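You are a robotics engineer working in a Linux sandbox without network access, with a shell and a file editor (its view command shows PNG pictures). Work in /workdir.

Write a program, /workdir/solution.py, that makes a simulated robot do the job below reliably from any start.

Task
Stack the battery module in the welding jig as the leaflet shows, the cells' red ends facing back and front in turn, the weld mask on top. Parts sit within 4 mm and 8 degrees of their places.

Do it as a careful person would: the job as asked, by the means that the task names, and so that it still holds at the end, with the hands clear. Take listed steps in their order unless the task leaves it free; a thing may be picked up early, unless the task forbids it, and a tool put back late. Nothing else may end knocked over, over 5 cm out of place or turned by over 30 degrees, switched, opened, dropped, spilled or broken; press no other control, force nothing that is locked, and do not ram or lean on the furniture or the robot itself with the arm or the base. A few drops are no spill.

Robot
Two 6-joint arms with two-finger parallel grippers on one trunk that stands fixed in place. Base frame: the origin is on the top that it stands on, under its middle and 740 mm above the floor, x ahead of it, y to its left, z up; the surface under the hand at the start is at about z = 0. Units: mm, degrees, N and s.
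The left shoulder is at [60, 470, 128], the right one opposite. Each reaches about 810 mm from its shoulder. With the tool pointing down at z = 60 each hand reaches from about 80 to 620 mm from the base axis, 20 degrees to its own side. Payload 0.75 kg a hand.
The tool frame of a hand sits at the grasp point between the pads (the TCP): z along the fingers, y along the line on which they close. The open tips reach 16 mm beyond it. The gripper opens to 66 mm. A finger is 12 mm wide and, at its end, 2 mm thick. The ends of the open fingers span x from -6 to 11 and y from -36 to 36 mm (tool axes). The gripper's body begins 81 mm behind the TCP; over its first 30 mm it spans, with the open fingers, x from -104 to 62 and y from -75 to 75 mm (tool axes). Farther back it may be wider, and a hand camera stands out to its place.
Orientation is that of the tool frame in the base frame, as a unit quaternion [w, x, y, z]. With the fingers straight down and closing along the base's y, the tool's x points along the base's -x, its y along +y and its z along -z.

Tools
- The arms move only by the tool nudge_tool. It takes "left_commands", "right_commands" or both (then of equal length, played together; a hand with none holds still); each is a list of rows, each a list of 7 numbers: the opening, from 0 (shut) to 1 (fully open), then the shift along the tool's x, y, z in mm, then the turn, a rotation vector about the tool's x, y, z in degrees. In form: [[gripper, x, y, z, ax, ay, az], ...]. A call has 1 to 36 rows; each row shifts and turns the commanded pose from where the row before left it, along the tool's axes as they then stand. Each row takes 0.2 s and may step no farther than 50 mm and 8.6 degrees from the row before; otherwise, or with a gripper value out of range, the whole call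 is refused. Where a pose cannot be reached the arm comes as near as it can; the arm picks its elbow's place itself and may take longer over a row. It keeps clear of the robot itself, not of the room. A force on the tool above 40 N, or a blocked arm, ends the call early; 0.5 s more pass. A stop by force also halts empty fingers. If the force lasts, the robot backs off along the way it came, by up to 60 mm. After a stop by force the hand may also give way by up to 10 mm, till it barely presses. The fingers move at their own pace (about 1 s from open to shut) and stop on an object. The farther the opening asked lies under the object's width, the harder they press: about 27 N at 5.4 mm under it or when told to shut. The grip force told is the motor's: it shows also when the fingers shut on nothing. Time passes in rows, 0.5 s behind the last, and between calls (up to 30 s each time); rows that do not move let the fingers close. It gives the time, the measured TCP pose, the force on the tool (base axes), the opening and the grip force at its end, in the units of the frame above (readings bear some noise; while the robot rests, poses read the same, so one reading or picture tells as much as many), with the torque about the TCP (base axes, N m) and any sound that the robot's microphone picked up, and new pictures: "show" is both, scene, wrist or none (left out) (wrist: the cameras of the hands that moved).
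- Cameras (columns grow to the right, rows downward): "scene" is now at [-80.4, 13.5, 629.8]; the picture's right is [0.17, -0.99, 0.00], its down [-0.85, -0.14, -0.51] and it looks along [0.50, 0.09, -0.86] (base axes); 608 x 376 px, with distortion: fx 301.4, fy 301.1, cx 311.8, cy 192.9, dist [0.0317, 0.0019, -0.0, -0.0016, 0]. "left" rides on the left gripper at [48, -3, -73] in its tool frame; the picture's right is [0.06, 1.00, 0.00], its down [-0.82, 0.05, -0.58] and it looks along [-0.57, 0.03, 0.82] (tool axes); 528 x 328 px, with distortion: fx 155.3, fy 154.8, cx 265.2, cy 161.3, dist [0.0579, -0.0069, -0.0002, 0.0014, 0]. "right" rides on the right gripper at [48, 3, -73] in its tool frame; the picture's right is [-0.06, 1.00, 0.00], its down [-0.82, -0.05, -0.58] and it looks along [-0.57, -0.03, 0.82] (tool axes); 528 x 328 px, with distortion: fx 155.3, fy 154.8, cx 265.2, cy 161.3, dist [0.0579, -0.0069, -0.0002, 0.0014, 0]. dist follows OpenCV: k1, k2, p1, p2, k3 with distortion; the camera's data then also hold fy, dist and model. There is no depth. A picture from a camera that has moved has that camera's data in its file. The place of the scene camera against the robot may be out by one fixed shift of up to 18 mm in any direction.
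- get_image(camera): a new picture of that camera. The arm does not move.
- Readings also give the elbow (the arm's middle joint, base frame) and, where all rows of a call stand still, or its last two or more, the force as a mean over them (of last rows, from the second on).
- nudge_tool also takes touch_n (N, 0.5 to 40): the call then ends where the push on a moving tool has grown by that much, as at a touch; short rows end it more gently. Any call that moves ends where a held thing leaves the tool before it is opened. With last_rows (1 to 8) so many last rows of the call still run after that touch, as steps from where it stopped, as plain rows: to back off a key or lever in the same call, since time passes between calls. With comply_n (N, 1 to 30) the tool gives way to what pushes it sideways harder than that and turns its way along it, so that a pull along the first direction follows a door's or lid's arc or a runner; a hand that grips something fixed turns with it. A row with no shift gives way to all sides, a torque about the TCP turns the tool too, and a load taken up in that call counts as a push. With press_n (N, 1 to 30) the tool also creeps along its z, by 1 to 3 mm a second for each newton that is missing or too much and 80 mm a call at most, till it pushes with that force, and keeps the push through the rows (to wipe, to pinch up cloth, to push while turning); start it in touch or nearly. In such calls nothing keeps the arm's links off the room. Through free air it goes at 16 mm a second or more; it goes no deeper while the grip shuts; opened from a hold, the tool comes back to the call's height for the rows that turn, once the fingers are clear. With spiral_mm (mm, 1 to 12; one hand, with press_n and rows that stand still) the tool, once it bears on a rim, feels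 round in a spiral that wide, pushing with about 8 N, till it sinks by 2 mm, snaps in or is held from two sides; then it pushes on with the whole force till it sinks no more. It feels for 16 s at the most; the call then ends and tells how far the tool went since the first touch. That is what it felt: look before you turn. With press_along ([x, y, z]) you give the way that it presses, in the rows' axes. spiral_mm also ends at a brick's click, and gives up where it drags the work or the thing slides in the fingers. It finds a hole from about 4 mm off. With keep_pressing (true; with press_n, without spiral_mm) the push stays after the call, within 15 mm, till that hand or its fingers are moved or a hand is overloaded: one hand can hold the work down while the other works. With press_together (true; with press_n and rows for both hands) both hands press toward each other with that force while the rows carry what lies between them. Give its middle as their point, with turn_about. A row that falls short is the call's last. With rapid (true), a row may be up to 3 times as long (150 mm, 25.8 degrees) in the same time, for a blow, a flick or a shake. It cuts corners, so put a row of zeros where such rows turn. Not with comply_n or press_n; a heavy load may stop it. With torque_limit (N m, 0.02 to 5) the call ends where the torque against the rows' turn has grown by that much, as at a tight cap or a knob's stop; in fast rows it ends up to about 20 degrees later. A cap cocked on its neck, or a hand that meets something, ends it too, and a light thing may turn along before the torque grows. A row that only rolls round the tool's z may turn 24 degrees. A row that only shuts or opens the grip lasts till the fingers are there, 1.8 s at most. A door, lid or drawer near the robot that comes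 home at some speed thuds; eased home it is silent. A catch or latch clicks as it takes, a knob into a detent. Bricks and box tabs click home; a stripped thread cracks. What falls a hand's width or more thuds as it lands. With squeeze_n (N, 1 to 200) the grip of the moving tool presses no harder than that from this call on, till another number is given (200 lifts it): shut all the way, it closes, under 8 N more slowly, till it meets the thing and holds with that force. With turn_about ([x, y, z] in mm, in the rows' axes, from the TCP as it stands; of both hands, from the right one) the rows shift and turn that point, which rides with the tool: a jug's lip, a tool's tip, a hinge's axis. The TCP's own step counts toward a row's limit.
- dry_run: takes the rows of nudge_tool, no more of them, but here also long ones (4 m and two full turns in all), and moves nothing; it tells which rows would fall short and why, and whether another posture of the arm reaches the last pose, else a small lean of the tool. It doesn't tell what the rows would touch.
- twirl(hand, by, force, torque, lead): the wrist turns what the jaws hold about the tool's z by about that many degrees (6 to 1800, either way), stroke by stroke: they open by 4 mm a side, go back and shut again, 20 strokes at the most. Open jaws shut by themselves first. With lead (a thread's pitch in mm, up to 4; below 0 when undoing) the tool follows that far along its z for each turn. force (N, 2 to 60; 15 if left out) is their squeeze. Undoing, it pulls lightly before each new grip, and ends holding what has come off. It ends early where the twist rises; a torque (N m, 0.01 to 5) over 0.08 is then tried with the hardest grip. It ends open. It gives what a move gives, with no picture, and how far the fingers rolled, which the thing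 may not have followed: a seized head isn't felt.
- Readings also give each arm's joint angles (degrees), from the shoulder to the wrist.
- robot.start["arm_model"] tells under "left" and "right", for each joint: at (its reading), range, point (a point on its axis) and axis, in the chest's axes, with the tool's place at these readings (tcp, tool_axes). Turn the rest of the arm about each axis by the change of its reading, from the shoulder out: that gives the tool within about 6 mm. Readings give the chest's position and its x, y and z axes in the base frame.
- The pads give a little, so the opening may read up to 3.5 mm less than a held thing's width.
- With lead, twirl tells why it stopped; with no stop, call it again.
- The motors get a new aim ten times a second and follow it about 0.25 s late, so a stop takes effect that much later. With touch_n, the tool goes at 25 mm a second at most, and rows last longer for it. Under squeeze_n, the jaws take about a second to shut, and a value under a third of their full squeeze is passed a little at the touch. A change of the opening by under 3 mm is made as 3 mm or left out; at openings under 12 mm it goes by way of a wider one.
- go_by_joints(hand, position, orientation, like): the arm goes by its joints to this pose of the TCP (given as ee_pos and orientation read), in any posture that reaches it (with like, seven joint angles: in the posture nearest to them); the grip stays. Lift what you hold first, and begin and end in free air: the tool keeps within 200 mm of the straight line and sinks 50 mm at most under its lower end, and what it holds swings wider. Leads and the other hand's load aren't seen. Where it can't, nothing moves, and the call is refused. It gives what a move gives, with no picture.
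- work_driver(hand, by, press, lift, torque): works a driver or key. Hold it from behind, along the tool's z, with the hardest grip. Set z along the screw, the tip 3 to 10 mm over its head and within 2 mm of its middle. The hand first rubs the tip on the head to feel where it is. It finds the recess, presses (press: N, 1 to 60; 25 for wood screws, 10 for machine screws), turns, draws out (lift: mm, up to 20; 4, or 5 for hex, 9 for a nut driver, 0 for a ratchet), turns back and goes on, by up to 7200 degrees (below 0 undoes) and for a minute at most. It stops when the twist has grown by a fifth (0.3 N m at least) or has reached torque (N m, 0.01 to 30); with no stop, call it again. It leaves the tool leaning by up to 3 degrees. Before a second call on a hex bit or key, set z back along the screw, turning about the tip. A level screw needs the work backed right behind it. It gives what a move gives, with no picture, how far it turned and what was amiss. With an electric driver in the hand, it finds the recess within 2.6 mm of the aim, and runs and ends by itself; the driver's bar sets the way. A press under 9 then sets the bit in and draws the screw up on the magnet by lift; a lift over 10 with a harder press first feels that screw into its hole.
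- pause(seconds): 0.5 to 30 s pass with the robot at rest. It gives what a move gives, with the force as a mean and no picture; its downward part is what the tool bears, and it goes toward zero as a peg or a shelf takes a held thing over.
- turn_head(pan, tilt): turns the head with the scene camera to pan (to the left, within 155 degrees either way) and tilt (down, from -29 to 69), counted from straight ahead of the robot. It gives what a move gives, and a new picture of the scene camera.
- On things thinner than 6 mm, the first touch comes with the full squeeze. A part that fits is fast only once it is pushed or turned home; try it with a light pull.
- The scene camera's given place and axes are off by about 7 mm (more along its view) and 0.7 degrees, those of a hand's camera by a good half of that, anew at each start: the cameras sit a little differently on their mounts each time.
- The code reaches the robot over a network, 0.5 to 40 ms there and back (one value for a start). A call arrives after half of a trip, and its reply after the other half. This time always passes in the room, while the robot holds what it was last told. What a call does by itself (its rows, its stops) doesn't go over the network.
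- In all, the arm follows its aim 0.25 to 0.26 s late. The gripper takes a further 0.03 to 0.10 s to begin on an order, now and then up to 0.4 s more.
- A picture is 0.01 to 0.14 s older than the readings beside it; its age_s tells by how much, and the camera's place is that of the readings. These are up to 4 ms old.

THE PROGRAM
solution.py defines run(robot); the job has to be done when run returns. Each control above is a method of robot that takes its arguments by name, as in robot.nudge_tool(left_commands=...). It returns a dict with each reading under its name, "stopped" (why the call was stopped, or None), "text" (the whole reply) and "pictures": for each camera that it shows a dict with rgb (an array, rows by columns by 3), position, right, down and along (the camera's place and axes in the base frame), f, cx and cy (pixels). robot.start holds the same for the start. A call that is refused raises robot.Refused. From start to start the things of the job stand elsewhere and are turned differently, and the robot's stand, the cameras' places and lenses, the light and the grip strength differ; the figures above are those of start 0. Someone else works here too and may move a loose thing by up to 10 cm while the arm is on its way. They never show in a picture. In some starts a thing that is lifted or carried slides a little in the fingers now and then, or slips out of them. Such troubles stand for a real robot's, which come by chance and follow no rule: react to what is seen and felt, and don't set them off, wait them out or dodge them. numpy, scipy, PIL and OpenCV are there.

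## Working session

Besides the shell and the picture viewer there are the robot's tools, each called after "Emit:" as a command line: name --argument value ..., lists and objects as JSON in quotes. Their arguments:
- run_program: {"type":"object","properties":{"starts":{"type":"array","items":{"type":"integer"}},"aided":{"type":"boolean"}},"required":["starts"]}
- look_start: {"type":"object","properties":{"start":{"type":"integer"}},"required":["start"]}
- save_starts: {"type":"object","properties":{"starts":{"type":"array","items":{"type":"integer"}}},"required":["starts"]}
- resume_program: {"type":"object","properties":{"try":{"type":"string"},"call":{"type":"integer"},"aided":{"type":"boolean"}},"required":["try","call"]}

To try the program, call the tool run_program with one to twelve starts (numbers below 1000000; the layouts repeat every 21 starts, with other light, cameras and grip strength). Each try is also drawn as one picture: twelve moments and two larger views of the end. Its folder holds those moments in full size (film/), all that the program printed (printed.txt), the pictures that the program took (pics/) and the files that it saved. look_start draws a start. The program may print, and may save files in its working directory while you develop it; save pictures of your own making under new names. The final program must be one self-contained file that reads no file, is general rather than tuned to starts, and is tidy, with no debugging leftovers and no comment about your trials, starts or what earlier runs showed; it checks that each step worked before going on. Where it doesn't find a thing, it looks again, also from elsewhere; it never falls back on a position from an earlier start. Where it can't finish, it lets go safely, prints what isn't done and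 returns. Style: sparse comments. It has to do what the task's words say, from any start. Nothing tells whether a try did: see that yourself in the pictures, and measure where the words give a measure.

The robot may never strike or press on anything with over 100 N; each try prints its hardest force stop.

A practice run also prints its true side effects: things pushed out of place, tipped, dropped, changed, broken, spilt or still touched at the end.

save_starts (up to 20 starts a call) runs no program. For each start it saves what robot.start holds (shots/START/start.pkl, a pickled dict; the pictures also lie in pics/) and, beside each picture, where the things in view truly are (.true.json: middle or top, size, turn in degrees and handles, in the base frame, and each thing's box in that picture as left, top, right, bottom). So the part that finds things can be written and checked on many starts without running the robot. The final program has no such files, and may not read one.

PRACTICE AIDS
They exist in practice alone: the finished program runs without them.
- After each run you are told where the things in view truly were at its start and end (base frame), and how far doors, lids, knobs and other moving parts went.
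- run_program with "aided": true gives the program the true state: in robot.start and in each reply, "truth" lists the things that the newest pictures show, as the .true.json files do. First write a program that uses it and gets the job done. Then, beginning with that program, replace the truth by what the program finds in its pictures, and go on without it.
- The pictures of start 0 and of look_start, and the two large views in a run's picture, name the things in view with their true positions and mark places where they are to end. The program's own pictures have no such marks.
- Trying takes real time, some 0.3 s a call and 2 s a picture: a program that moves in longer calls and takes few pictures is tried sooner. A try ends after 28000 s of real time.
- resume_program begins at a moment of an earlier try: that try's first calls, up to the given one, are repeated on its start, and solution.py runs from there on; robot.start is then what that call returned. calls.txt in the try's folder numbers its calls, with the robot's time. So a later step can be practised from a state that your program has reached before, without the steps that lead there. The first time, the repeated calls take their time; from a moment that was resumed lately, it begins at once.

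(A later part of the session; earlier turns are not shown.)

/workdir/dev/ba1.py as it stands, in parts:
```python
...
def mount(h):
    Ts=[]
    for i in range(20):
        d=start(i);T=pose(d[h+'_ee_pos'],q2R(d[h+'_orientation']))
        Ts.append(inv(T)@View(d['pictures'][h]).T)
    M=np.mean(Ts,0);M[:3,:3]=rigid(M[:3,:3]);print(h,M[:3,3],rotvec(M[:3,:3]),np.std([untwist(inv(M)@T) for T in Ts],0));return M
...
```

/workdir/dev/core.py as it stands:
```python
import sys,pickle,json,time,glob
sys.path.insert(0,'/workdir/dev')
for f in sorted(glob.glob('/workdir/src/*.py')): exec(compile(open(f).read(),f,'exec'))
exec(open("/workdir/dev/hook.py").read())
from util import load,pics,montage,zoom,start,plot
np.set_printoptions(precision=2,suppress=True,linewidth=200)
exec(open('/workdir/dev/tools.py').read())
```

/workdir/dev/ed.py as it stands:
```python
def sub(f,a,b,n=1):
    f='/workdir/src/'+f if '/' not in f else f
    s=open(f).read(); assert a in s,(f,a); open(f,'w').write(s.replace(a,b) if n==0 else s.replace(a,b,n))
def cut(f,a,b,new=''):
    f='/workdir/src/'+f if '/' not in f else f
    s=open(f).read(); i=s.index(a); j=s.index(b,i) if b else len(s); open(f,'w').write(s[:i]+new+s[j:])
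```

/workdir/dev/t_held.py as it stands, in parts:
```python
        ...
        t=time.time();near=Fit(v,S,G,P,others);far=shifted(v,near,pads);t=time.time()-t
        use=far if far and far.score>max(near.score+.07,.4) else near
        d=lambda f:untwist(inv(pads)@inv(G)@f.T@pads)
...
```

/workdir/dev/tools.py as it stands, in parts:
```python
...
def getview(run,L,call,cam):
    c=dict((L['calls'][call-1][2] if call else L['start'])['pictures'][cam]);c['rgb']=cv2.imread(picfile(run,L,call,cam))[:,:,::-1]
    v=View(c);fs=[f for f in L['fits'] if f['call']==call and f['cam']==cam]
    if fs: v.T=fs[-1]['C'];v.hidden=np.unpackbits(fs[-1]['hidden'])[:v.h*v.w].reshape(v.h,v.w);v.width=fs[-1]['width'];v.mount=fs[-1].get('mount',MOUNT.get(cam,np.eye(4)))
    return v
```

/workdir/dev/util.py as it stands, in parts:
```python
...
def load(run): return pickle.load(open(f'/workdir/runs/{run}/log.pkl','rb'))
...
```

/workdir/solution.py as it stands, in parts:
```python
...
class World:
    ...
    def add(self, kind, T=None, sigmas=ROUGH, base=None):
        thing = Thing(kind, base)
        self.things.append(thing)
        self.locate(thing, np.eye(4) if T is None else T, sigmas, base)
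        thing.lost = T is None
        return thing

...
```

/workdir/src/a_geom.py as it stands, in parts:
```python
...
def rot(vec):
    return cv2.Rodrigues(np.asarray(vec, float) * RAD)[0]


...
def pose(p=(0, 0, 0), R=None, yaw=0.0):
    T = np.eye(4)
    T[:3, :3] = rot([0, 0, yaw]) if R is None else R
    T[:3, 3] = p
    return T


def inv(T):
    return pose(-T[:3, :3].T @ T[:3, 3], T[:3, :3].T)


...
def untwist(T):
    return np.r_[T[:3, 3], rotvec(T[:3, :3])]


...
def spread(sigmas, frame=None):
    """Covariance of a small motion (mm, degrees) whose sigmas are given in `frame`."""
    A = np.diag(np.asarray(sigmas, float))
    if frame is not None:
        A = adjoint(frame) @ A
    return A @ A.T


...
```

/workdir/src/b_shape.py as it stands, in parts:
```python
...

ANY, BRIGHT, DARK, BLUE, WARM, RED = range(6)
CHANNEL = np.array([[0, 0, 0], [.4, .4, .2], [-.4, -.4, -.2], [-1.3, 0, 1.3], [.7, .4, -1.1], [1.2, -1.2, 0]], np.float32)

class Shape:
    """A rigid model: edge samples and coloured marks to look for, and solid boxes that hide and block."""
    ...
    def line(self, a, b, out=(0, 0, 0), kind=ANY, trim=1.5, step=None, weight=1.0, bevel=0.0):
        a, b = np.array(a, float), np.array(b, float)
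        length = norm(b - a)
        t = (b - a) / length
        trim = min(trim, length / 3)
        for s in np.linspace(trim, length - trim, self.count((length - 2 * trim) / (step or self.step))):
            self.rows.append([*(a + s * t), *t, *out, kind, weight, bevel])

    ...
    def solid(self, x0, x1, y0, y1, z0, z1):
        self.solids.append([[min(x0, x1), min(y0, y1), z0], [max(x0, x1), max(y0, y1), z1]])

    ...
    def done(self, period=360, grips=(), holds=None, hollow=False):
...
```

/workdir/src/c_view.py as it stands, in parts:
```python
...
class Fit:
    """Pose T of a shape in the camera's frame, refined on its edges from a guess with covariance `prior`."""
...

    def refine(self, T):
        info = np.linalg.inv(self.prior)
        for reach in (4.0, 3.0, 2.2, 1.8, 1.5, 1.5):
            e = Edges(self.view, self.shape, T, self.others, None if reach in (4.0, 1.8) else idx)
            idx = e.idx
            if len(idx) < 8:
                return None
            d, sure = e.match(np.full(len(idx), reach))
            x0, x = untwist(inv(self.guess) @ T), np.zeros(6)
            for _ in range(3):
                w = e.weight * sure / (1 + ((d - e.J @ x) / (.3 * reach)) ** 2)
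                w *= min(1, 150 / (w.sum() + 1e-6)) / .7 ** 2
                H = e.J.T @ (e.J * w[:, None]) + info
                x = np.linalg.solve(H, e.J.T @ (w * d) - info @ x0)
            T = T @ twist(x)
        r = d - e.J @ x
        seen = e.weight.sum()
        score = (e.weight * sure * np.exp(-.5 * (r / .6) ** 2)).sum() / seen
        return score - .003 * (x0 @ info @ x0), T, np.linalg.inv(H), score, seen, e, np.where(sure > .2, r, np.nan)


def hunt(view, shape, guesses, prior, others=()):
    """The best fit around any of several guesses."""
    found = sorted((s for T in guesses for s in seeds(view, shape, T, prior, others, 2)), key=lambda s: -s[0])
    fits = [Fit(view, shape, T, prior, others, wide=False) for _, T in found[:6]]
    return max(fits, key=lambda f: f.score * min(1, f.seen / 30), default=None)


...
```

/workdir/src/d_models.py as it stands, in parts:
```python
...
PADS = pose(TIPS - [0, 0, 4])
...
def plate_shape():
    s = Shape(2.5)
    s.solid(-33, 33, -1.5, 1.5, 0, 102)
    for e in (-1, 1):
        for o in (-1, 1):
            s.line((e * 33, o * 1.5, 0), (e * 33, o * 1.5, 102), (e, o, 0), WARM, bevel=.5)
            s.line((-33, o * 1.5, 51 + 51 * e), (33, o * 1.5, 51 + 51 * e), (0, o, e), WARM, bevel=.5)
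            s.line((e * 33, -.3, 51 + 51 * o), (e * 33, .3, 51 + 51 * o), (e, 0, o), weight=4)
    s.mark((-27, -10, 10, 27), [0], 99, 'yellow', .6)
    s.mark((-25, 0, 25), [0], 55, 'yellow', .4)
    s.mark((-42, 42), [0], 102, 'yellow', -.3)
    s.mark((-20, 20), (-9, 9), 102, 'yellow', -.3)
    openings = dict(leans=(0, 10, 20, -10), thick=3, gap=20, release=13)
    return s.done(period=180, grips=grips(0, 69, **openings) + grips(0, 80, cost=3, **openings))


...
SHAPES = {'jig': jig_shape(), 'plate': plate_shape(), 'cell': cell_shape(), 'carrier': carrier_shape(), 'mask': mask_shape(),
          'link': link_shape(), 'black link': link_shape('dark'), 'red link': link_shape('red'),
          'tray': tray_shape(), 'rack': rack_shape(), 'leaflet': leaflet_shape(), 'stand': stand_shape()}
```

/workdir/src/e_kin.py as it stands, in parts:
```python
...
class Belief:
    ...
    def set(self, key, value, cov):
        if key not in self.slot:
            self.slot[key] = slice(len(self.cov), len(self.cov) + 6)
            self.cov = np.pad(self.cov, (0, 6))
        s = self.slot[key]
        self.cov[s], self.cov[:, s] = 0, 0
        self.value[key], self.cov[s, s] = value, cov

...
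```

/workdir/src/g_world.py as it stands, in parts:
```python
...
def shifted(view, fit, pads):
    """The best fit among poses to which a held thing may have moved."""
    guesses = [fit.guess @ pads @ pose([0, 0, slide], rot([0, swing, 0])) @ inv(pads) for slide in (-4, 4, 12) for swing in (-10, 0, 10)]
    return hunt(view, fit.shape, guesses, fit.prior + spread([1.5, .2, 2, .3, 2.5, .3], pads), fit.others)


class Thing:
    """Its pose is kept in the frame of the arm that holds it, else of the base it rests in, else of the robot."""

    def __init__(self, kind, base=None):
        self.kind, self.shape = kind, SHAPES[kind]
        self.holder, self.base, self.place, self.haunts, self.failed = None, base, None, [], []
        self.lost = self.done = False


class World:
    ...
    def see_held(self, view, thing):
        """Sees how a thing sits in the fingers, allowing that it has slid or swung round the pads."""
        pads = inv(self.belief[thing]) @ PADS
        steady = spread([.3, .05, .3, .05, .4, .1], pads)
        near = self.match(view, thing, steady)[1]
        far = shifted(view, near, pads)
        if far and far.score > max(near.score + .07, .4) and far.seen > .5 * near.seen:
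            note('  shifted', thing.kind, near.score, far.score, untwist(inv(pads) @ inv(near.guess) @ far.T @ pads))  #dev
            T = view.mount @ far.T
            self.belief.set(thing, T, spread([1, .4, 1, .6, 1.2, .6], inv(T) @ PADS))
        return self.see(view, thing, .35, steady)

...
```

View /workdir/pics/a.png

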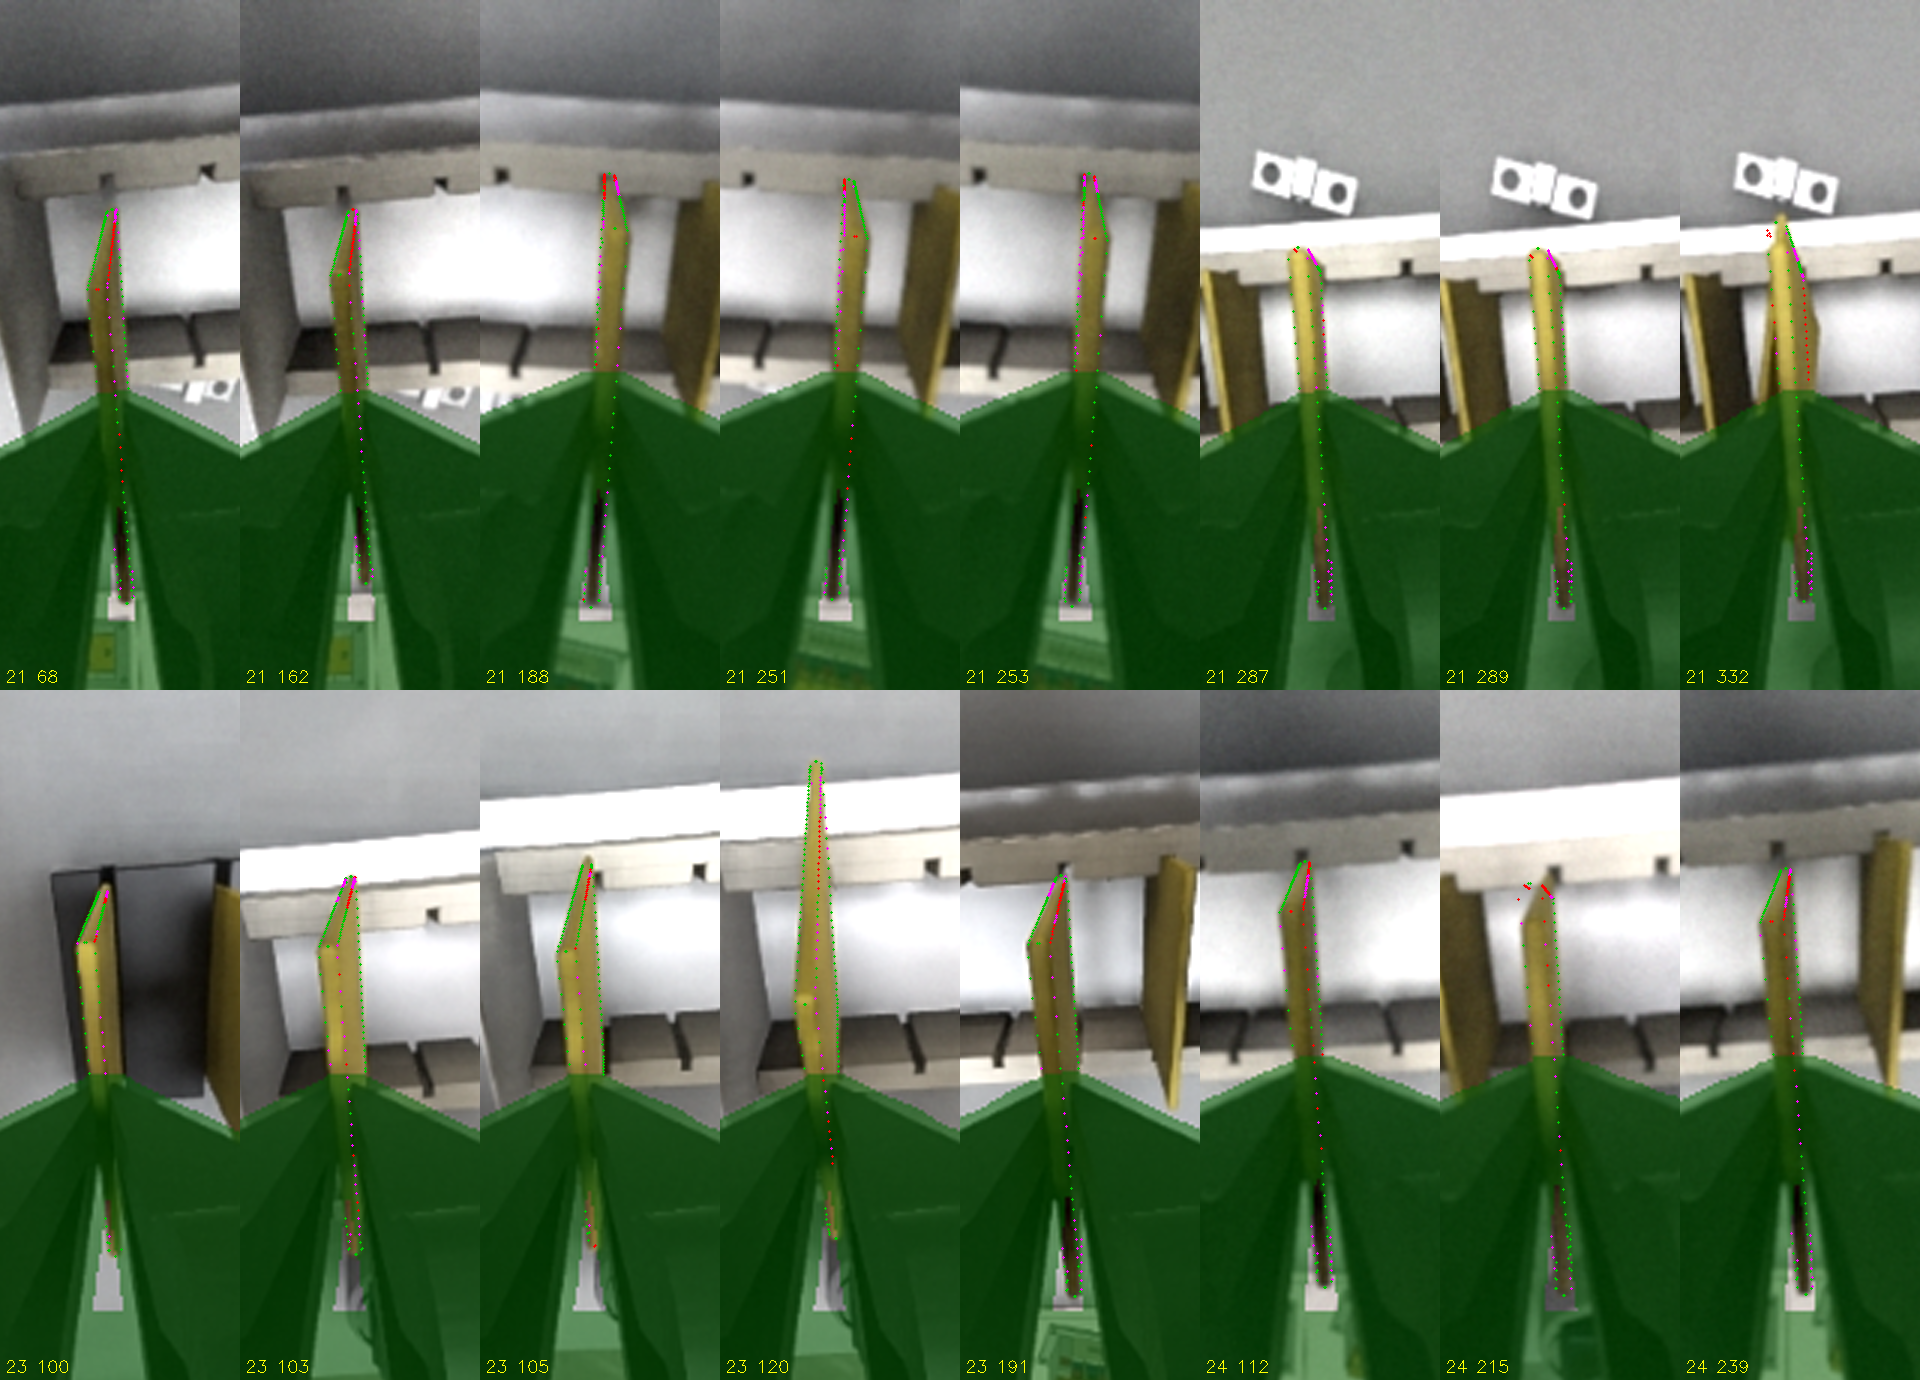

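```bash
cd /workdir/dev; cat > t_held2.py <<'E'
from core import *
import core,sys
def plate(kind=WARM,w=4,side=WARM,bev=.5,W=1.5,C=0):
    s = Shape(2.5)
    s.solid(-33, 33, -1.5, 1.5, 0, 102)
    for e in (-1, 1):
        for o in (-1, 1):
            s.line((e * 33, o * W, 0), (e * 33, o * W, 102), (e, o, 0), side, bevel=bev)
            s.line((-33, o * W, 51 + 51 * e), (33, o * W, 51 + 51 * e), (0, o, e), side, bevel=bev)
            s.line((e * 33, -.3, 51 + 51 * o), (e * 33, .3, 51 + 51 * o), (e, 0, o),kind if o<0 else ANY, weight=w,bevel=C)
    return s.done()
seqs=[]
for run in ('015_start21','015_start23','015_start24'):
    L=load(run);calls=set();new=True
    for i,f in enumerate(L['fits']):
        if not f['held']:
            if f['kind']=='plate': new=True
            continue
        if f['kind']!='plate' or f['call'] in calls: continue
        calls.add(f['call'])
        if new: seqs.append([]);new=False
        seqs[-1].append((run,f,getview(run,L,f['call'],f['cam'])))
seqs=[s for s in seqs if (s[0][0][-2:],s[0][1]['call']) not in (('21',160),('23',100),('21',329),('24',183))]
def test(S,show=False):
    sp=[];sc=[];bias=[]
    for s in seqs:
        G=s[0][1]['guess'];pads=inv(s[0][2].mount@G)@PADS;P=s[0][1]['prior'];out=[]
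        for run,f,v in s[:3]:
            fit=Fit(v,S,G,P,[(SHAPES[k],T) for k,T in f['others']]);out.append(untwist(inv(G)@fit.T)*[np.sign(pads[0,0]),np.sign(pads[1,1]),1,1,1,1]);sc.append(fit.score)
        out=np.array(out);sp.append(out[1:]-out[0]);bias.append(out[0])
        if show: print(run[-2:],s[0][1]['call'],out[:,0].round(1),out[:,1].round(1),out[:,2].round(1))
    sp=np.concatenate(sp);print('mean',sp.mean(0),'sd',sp.std(0),'first',np.mean(bias,0)[:3],'score',np.mean(sc).round(2))
if __name__=='__main__':
    for k in (dict(kind=ANY),dict(),dict(w=8),dict(w=16),dict(w=8,side=ANY),dict(w=8,side=ANY,bev=.2)):
        print(k);test(plate(**k))
    test(plate(w=8),True)
E
python t_held2.py
```

```text
{'kind': 0}
mean [ 0.09 -0.44 -0.07 -0.26  0.2  -0.14] sd [0.89 0.64 0.54 0.46 0.59 0.15] first [ 0.06 -0.02  0.43] score 0.57
{}
mean [-0.05 -0.44 -0.11 -0.26  0.11 -0.14] sd [0.69 0.64 0.5  0.46 0.44 0.14] first [-0.11 -0.01  0.39] score 0.58
{'w': 8}
mean [-0.04 -0.44  0.03 -0.27  0.04 -0.13] sd [0.69 0.64 0.71 0.46 0.57 0.15] first [-0.11 -0.01  0.41] score 0.6
{'w': 16}
mean [-0.02 -0.45  0.16 -0.27  0.03 -0.13] sd [0.72 0.63 0.9  0.46 0.56 0.16] first [-0.12 -0.01  0.42] score 0.63
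{'w': 8, 'side': 0}
mean [ 0.04  0.01  0.07  0.01  0.05 -0.01] sd [0.57 0.47 0.72 0.32 0.52 0.13] first [-0.09 -0.25  0.43] score 0.64
{'w': 8, 'side': 0, 'bev': 0.2}
mean [ 0.03 -0.03  0.04  0.    0.08  0.03] sd [0.61 0.55 0.78 0.36 0.51 0.15] first [-0.12 -0.24  0.39] score 0.64
21 66 [ 0.3 -0.2 -0.2] [ 0.2 -0.5 -0.6] [0.5 0.1 0.2]
21 100 [-1.1  0.1  0.1] [-0.2  0.3  0.2] [0.4 0.6 0.5]
21 184 [-1.2 -0.3  0.1] [-0.4  0.2  0.3] [0.6 0.8 2.7]
21 222 [ 0.3 -0.2  0.1] [ 0.  -0.5 -0.5] [ 0.4  0.1 -0.2]
21 249 [-1.6 -0.5 -0.1] [-0.9  0.3  0.3] [0.4 0.2 1.9]
21 284 [-0.7 -1.5 -1.3] [ 0.3 -0.9 -1. ] [0.1 0.1 0.1]
23 151 [0.7 0.7 1. ] [ 0.1 -0.7 -0.8] [1.  0.2 0.3]
23 188 [1.7 1.8 1.8] [ 0.1 -0.7 -0.7] [0.8 0.4 0.5]
23 223 [1.1 1.1 1.1] [-0.  -0.6 -0.6] [0.7 2.5 0.8]
23 250 [1.1 0.9 1.1] [-0.  -0.6 -0.7] [0.8 0.6 0.7]
24 110 [-1.2 -1.5 -1.4] [ 0.1 -0.9 -0.7] [ 0.2  0.  -0.1]
24 149 [ 0.7 -0.2  0. ] [ 0.4 -0.1 -0.1] [0.4 0.  0.2]
24 210 [-0.7 -2.  -1.3] [-0.1 -0.6 -0.6] [-0.2  1.  -0.2]
24 237 [-0.2 -0.7 -0.5] [ 0.2 -0.8 -0.7] [ 0.1 -0.5  0. ]
24 293 [-0.7 -1.1 -1. ] [ 0.1 -0.7 -0.9] [ 0.  -0.2 -0.2]
mean [-0.04 -0.44  0.03 -0.27  0.04 -0.13] sd [0.69 0.64 0.71 0.46 0.57 0.15] first [-0.11 -0.01  0.41] score 0.6
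```

```bash
cd /workdir/dev; python - <<'E'
from t_held2 import *
test(plate(w=6,side=ANY),True)
for run in ('015_start21','015_start23','015_start24'):
  for cam in ('left','right'):
    fs=sorted(glob.glob(f'/workdir/runs/{run}/pics/*_{cam}.png'))[::3]
    acc=np.zeros((2,5));acb=np.zeros((2,2,2,5));psd=np.zeros((2,4))
    for f in fs:
        b,g,r=cv2.split(cv2.imread(f).astype('float32'));Y=.3*r+.59*g+.11*b;C=r-b
        for a in (0,1):
            gy=np.gradient(Y,axis=a);gc=np.gradient(C,axis=a)
            for k in range(5): acc[a,k]+=(np.abs(gc)*(np.abs(gc)>4)*np.abs(np.roll(gy,k-2,a))).sum()
            for j,ch in enumerate((r,b)):
                g1=np.gradient(ch,axis=a);g0=np.gradient(g,axis=a);n=g.shape[a]
                for h,sl in enumerate((slice(0,n//2),slice(n//2,n))):
                    ix=(sl,slice(None)) if a==0 else (slice(None),sl)
                    for k in range(5): acb[j,a,h,k]+=(g1*np.roll(g0,k-2,a))[ix].sum()
    pk=lambda v:.5*(v[3]-v[1])/(2*v[2]-v[1]-v[3])
    print(run,cam,'chroma shift y,x',round(pk(acc[0]),2),round(pk(acc[1]),2),'r/b vs g',np.array([[[pk(acb[j,a,h]) for h in(0,1)] for a in (0,1)] for j in(0,1)]).ravel())
E
```

```text
21 66 [ 0.3 -0.2 -0.1] [-0.1 -0.2 -0.4] [0.5 0.2 0.2]
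21 100 [-1.1  0.2  0.1] [-0.6  0.2  0. ] [0.3 0.5 0.4]
21 184 [-0.5 -0.3  0.1] [-0.7  0.   0. ] [0.5 0.7 2.2]
21 222 [ 0.2 -0.1  0.2] [-0.3 -0.2 -0.3] [ 0.4  0.2 -0.2]
21 249 [-1.4 -0.5 -0.1] [-1.   0.1  0.1] [0.2 0.3 1.9]
21 284 [ 0.1 -0.6 -0.6] [-0.2 -0.2 -0.2] [0.3 0.4 0.3]
23 151 [0.7 0.7 1. ] [-0.2 -0.6 -0.6] [1.2 0.2 0.3]
23 188 [1.6 1.8 1.8] [-0.2 -0.5 -0.5] [0.8 0.5 0.5]
23 223 [1.1 1.1 1.1] [-0.2 -0.4 -0.5] [0.7 2.5 0.8]
23 250 [1.  0.9 1.1] [-0.2 -0.4 -0.4] [0.8 0.6 0.7]
24 110 [-1.3 -1.4 -1.4] [-0.3 -0.5 -0.5] [ 0.1  0.1 -0. ]
24 149 [-0.2 -0.3  0.1] [1.2 0.6 0.7] [0.7 0.4 0.7]
24 210 [-0.8 -1.9 -1.3] [-0.5 -0.4 -0.4] [-0.2  1.  -0.2]
24 237 [-0.3 -0.7 -0.4] [-0.2 -0.4 -0.4] [ 0.  -0.4  0.1]
24 293 [-0.7 -1.1 -0.8] [-0.2 -0.4 -0.4] [-0.  -0.2 -0.2]
mean [ 0.02  0.01  0.06  0.01  0.05 -0.02] sd [0.56 0.46 0.67 0.31 0.51 0.12] first [-0.08 -0.25  0.42] score 0.64
015_start21 left chroma shift y,x 0.01 -0.01 r/b vs g [-0.01  0.01 -0.    0.    0.    0.01 -0.02  0.01]
015_start21 right chroma shift y,x 0.02 -0.0 r/b vs g [-0.01  0.01  0.01 -0.   -0.    0.01 -0.01  0.01]
015_start23 left chroma shift y,x 0.03 -0.01 r/b vs g [-0.  0. -0.  0. -0.  0. -0.  0.]
015_start23 right chroma shift y,x 0.0 0.03 r/b vs g [-0.01  0.    0.    0.    0.    0.01 -0.01  0.01]
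015_start24 left chroma shift y,x 0.0 -0.02 r/b vs g [-0.    0.   -0.    0.01 -0.01  0.01 -0.    0.  ]
015_start24 right chroma shift y,x 0.02 0.05 r/b vs g [-0.01  0.01  0.01  0.   -0.    0.01 -0.02  0.02]
```

```bash
cd /workdir; python - <<'E'
import sys;sys.path.insert(0,'dev')
from ed import *
sub('d_models.py',"(e, o, 0), WARM, bevel=.5)","(e, o, 0), bevel=.5)")
sub('d_models.py',"(0, o, e), WARM, bevel=.5)","(0, o, e), bevel=.5)")
sub('d_models.py',"(e, 0, o), weight=4)","(e, 0, o), WARM if o < 0 else ANY, weight=6)")
sub('c_view.py',"""    def refine(self, T):""","""    def evidence(self):
        return (self.score - .25) * self.seen

    def refine(self, T):""")
sub('c_view.py',"def hunt(view, shape, guesses, prior, others=()):","def hunt(view, shape, guesses, prior, others=(), merit=lambda fit: fit.score * min(1, fit.seen / 30)):")
sub('c_view.py',"key=lambda f: f.score * min(1, f.seen / 30), default","key=merit, default")
sub('g_world.py',"pads), fit.others)","pads), fit.others, Fit.evidence)")
sub('g_world.py',"if far and far.score > max(near.score + .07, .4) and far.seen > .5 * near.seen:","if far and far.score > max(near.score + .04, .4) and far.evidence() > near.evidence() + .07 * near.seen:")
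sub('/workdir/dev/t_held.py',"if far and far.score>max(near.score+.07,.4)","if far and far.score > max(near.score + .04, .4) and far.evidence() > near.evidence() + .07 * near.seen")
E
cd dev; python t_held.py plate 015_start21 015_start23 015_start24 | grep -E "SHIFT|23 1[05]"; python t_held.py cell 015_start23 015_start24
```

```text
21 162     0.52 [ 0.2  1.  -0.7] 0.65 [-0.1  2.3 -0.7] SHIFT 0.2s
21 164     0.54 [ 0.1 -0.6 -0.1] 0.65 [-0.4  3.4  0. ] SHIFT 0.2s
21 332     0.41 [-0.2 -0.   0.1] 0.53 [ 2.5 -1.7 -2.2] SHIFT 0.2s
23 100 new 0.51 [ 0.9  0.5 -0. ] 0.61 [  4.4  10.3 -10.6]  0.3s
23 103     0.41 [ 0.1 -0.1  0.8] 0.52 [ 0.5 -3.2  0.8] SHIFT 0.2s
23 105     0.37 [-0.2 -0.1  0.4] 0.56 [-0.   8.2  3.4] SHIFT 0.3s
23 120     0.30 [ 0.  -0.1  0.1] 0.64 [ 0.7  4.6 14.1] SHIFT 0.2s
23 151 new 0.65 [ 0.8 -1.2 -0.1] 0.65 [ 0.9 -1.3 -0.1]  0.4s
23 154     0.63 [-0.1  0.8  0. ] 0.64 [-0.2  1.   0.2]  0.2s
23 156     0.62 [-0.1  0.   0.2] 0.62 [-0.2  0.1  0.3]  0.2s
23 279 new 0.61 [-0.4  1.4  0.7] 0.61 [-0.4  1.5  0.7]  0.4s
23 281     0.65 [ 0.1 -0.   0. ] 0.66 [ 0.1 -0.1  0. ]  0.2s
23 283     0.67 [ 0. -0. -0.] 0.67 [ 0.  -0.  -0.1]  0.2s
23 292     0.29 [-0.4 -0.7 -0.2] 0.64 [ 0.8 -4.4 -3.6] SHIFT 0.2s
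23 323 new 0.66 [-0.   0.9 -1. ] 0.67 [-0.1  1.  -1.1]  0.2s
23 325     0.69 [0.  0.  0.2] 0.69 [0.  0.  0.2]  0.2s
23 327     0.66 [-0.   0.1 -0. ] 0.66 [-0.   0.1 -0. ]  0.2s
23 336     0.65 [-0.   0.1 -0.3] 0.65 [ 0.   0.1 -0.4]  0.2s
23 371 new 0.63 [-0.2  1.3  0.4] 0.63 [-0.2  1.4  0.4]  0.4s
23 373     0.69 [-0.   0.1 -0. ] 0.69 [-0.   0.1 -0. ]  0.2s
23 375     0.72 [-0.  0.  0.] 0.72 [-0.  0.  0.]  0.2s
23 381     0.67 [-0.  -0.  -0.2] 0.67 [-0.  -0.  -0.2]  0.2s
23 414 new 0.66 [0.5 0.9 0.5] 0.66 [0.5 1.  0.5]  0.4s
23 416     0.70 [ 0.1 -0.1  0. ] 0.71 [ 0.1 -0.1  0. ]  0.2s
23 418     0.68 [ 0. -0. -0.] 0.68 [ 0. -0. -0.]  0.2s
23 426     0.69 [ 0.   0.  -0.1] 0.69 [ 0.  -0.  -0.2]  0.2s
23 456 new 0.57 [0.4 1.2 0.1] 0.57 [0.4 1.3 0.1]  0.3s
23 459     0.49 [ 0.9  2.6 -0.7] 0.70 [ 0.1  4.7 -0.4] SHIFT 0.2s
23 461     0.68 [ 0.  -0.1 -0.1] 0.68 [ 0.1 -0.1 -0.1]  0.2s
23 469     0.11 [ 0.5  0.1 -0. ] 0.65 [-2.  -7.1 14.2] SHIFT 0.2s
23 479     0.17 [ 0.2 -0.1 -0. ] 0.18 [ 4.5 13.8 -0.4]  0.2s
23 481     0.10 [0.  0.  0.5] 0.12 [2.5 4.1 2.1]  0.2s
24 315 new 0.58 [0.5 1.5 0.5] 0.58 [0.5 1.6 0.5]  0.6s
24 317     0.58 [ 0.3  3.1 -0.4] 0.65 [ 0.1  3.8 -0.2]  0.3s
24 319     0.64 [-0.2  0.4 -0.2] 0.64 [-0.2  0.5 -0.2]  0.3s
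24 327     0.65 [-0.   0.1  0.2] 0.64 [-0.   0.2  0.2]  0.2s
24 358 new 0.64 [0.3 1.4 0.3] 0.64 [0.3 1.5 0.3]  0.5s
24 360     0.63 [-0.2  0.2  0. ] 0.63 [-0.2  0.3  0. ]  0.3s
24 362     0.63 [-0.  0. -0.] 0.63 [ 0. -0. -0.]  0.3s
24 371     0.62 [0.  0.  0.2] 0.62 [0.1 0.  0.3]  0.3s
24 398 new 0.65 [0.2 0.8 0.2] 0.65 [0.1 0.8 0.3]  0.6s
24 400     0.65 [0.  0.2 0. ] 0.65 [0.  0.2 0. ]  0.3s
24 402     0.66 [-0. -0. -0.] 0.66 [-0. -0. -0.]  0.3s
24 410     0.68 [-0.1 -0.  -0.7] 0.68 [-0.1 -0.1 -0.8]  0.3s
24 440 new 0.19 [0.1 0.6 0.7] 0.69 [ 0.2 14.7 -0.1] SHIFT 0.5s
24 523 new 0.63 [0.2 1.8 0.8] 0.63 [0.2 1.9 0.8]  0.5s
24 526     0.54 [-0.1  0.2 -0.1] 0.55 [-0.1  0.2 -0.1]  0.3s
24 528     0.56 [ 0.  0. -0.] 0.56 [ 0. -0. -0.]  0.3s
24 539     0.60 [ 0.  -0.  -0.3] 0.60 [ 0.  -0.  -0.4]  0.3s
24 565 new 0.66 [0.5 1.  0.2] 0.66 [0.4 1.  0.2]  0.5s
24 568     0.61 [-0.1  0.1 -0.1] 0.61 [-0.1  0.1 -0.1]  0.3s
24 570     0.60 [0.  0.  0.1] 0.60 [0.  0.  0.1]  0.3s
24 579     0.55 [-0.  -0.  -1.2] 0.56 [-0.1 -0.2 -1.7]  0.2s
```

```bash
cd /workdir; python - <<'E'
import sys;sys.path.insert(0,'dev')
from ed import *
cut('g_world.py','    guesses = [fit.guess @ pads','\n\n\nclass Thing','''    moves = [(slide, 0) for slide in range(-6, 19, 4)] + [(slide, swing) for slide in (-5, 0) for swing in (-15, -10, -5, 5, 10, 15)]
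    guesses = [fit.guess @ pads @ pose(R=rot([0, swing, 0])) @ inv(pads) @ pose([0, 0, -slide]) for slide, swing in moves]
    return hunt(view, fit.shape, guesses, fit.prior + spread([.7, .2, 1.3, .3, 1.5, .3], pads), fit.others, Fit.evidence)''')
sub('c_view.py',"for _, T in found[:6]]","for _, T in found[:8]]")
E
cd dev; python t_held.py plate 015_start21 015_start23 015_start24 | grep -E "SHIFT|23 1[05]"; python t_held.py cell 015_start23 015_start24 | grep SHIFT
```

```text
21 162     0.52 [ 0.2  1.  -0.7] 0.65 [-0.   2.3 -0.7] SHIFT 0.2s
21 164     0.54 [ 0.1 -0.6 -0.1] 0.65 [-0.4  3.3  0. ] SHIFT 0.2s
21 332     0.41 [-0.2 -0.   0.1] 0.54 [ 2.8 -2.3 -0.9] SHIFT 0.2s
23 100 new 0.51 [ 0.9  0.5 -0. ] 0.60 [-0.3 10.1  0.4]  0.5s
23 103     0.41 [ 0.1 -0.1  0.8] 0.56 [ 1.2 -8.5  0.5] SHIFT 0.2s
23 105     0.36 [-0.1 -0.1  0.4] 0.55 [ 2.  -6.3  2.2] SHIFT 0.3s
23 120     0.38 [-0.3 -0.5 -0. ] 0.55 [ 1.4 -5.5 14.8] SHIFT 0.4s
23 151 new 0.65 [ 0.8 -1.2 -0.1] 0.65 [ 0.9 -1.3 -0.1]  0.6s
23 154     0.63 [-0.1  0.8  0. ] 0.64 [-0.3  1.1  0.2]  0.2s
23 156     0.62 [-0.1  0.   0.2] 0.62 [-0.2  0.1  0.3]  0.2s
23 292     0.29 [-0.4 -0.7 -0.2] 0.64 [ 0.8 -4.4 -3.6] SHIFT 0.2s
23 459     0.49 [ 0.9  2.6 -0.7] 0.70 [ 0.1  4.7 -0.4] SHIFT 0.2s
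23 469     0.11 [ 0.5  0.1 -0. ] 0.65 [-2.  -7.1 14.2] SHIFT 0.2s
24 440 new 0.19 [0.1 0.6 0.7] 0.69 [ 0.2 14.7 -0.1] SHIFT 0.7s
```

```bash
cd /workdir; python - <<'E'
import sys;sys.path.insert(0,'dev')
from ed import *
sub('b_shape.py',"ANY, BRIGHT, DARK, BLUE, WARM, RED = range(6)","ANY, BRIGHT, DARK, YELLOW, WARM, RED = range(6)")
sub('b_shape.py',"[-1.3, 0, 1.3]","[.25, .25, -1.1]")
sub('d_models.py',"WARM if o < 0 else ANY, weight=6","YELLOW, weight=6")
sub('/workdir/dev/t_held2.py',"kind if o<0 else ANY","kind")
E
cd dev; python - <<'E'
from t_held2 import *
for k in (dict(kind=YELLOW,side=ANY,w=6),dict(kind=YELLOW,side=YELLOW,w=6),dict(kind=YELLOW,side=ANY,w=10)):
    print(k);test(plate(**k))
test(plate(kind=YELLOW,side=ANY,w=6),True)
E
python t_held.py plate 015_start21 015_start23 015_start24 | grep -E "SHIFT|23 1[05]"
```

```text
{'kind': 3, 'side': 0, 'w': 6}
mean [ 0.7   0.01  0.2   0.    0.46 -0.05] sd [1.37 0.46 0.62 0.32 0.91 0.15] first [-0.42 -0.25  0.26] score 0.61
{'kind': 3, 'side': 3, 'w': 6}
mean [-1.41 -1.59 -0.45 -0.89 -0.7  -0.02] sd [2.85 1.14 1.   0.71 1.77 0.34] first [1.67 1.3  0.9 ] score 0.57
{'kind': 3, 'side': 0, 'w': 10}
mean [-0.6  -0.03 -0.24  0.01 -0.24  0.03] sd [2.39 0.54 1.01 0.35 1.4  0.16] first [ 0.88 -0.24  0.73] score 0.62
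21 66 [ 0.1 -0.3  0.6] [-0.1 -0.2 -0.4] [0.4 0.2 0.4]
21 100 [0.  0.2 0.6] [-0.5  0.2  0.1] [0.4 0.4 0.5]
21 184 [-0.4 -0.2  1.6] [-0.7  0.   0.1] [0.5 0.7 2.2]
21 222 [-0.3 -0.2  0.9] [-0.3 -0.2 -0.2] [0.2 0.2 0.2]
21 249 [-1.5 -0.3  0.8] [-1.   0.1  0.1] [0.2 0.3 2. ]
21 284 [-0.4 -0.5 -0.5] [-0.2 -0.2 -0.2] [0.6 0.3 0.3]
23 151 [-0.2 -0.  -0.5] [-0.2 -0.6 -0.7] [ 0.2 -0.  -0.1]
23 188 [0.5 0.7 3.7] [-0.2 -0.6 -0.5] [0.4 0.1 1.2]
23 223 [-0.2  0.2  2.4] [-0.3 -0.5 -0.4] [0.3 0.2 0.9]
23 250 [-0.6  0.9 -0.1] [-0.2 -0.4 -0.5] [0.2 0.6 0.3]
24 110 [-3.   1.9 -1.8] [-0.3 -0.5 -0.5] [-0.4  0.8 -0.2]
24 149 [-0.3 -0.2  0.4] [1.3 0.6 0.7] [0.7 0.4 0.7]
24 210 [-0.8 -1.3  0.5] [-0.5 -0.4 -0.4] [-0.2  1.   0.3]
24 237 [-0.4 -1.2  1.1] [-0.2 -0.4 -0.4] [-0.  -0.6  0.5]
24 293 [ 1.2 -1.3  0.3] [-0.2 -0.4 -0.4] [ 0.6 -0.2  0.2]
mean [ 0.7   0.01  0.2   0.    0.46 -0.05] sd [1.37 0.46 0.62 0.32 0.91 0.15] first [-0.42 -0.25  0.26] score 0.61
21 162     0.53 [0.6 1.1 0.3] 0.61 [-0.1  2.4 -0.8] SHIFT 0.2s
21 164     0.52 [0.1 0.1 0. ] 0.66 [-0.3  3.2  0.2] SHIFT 0.2s
21 188     0.45 [-0.6 -1.  -0.3] 0.56 [ 1.1 -2.7  0.5] SHIFT 0.2s
21 253     0.45 [-0.6 -1.  -0.3] 0.53 [ 0.5 -2.3  0.5] SHIFT 0.3s
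23 100 new 0.45 [0.8 0.7 3.2] 0.67 [ 0.6 11.9  3.1] SHIFT 0.6s
23 103     0.52 [-0.7  0.1 -1.2] 0.64 [-1.1  2.8 -1.1] SHIFT 0.2s
23 105     0.61 [0.4 0.4 0.4] 0.70 [ 0.1 -0.6  3. ] SHIFT 0.2s
23 120     0.32 [ 0.  -0.1  0.1] 0.65 [-0.6 -2.6 13.6] SHIFT 0.2s
23 151 new 0.50 [ 0.5 -0.2 -0.5] 0.49 [ 3.  -1.4  4.2]  0.6s
23 154     0.64 [-0.   0.1  0.1] 0.64 [-0.1  0.2  0.1]  0.2s
23 156     0.60 [-0.1  0.1 -0.2] 0.60 [-0.1  0.1 -0.2]  0.2s
23 193     0.60 [-0.2  0.1 -0.2] 0.64 [ 0.6 -1.1  1.7] SHIFT 0.2s
```

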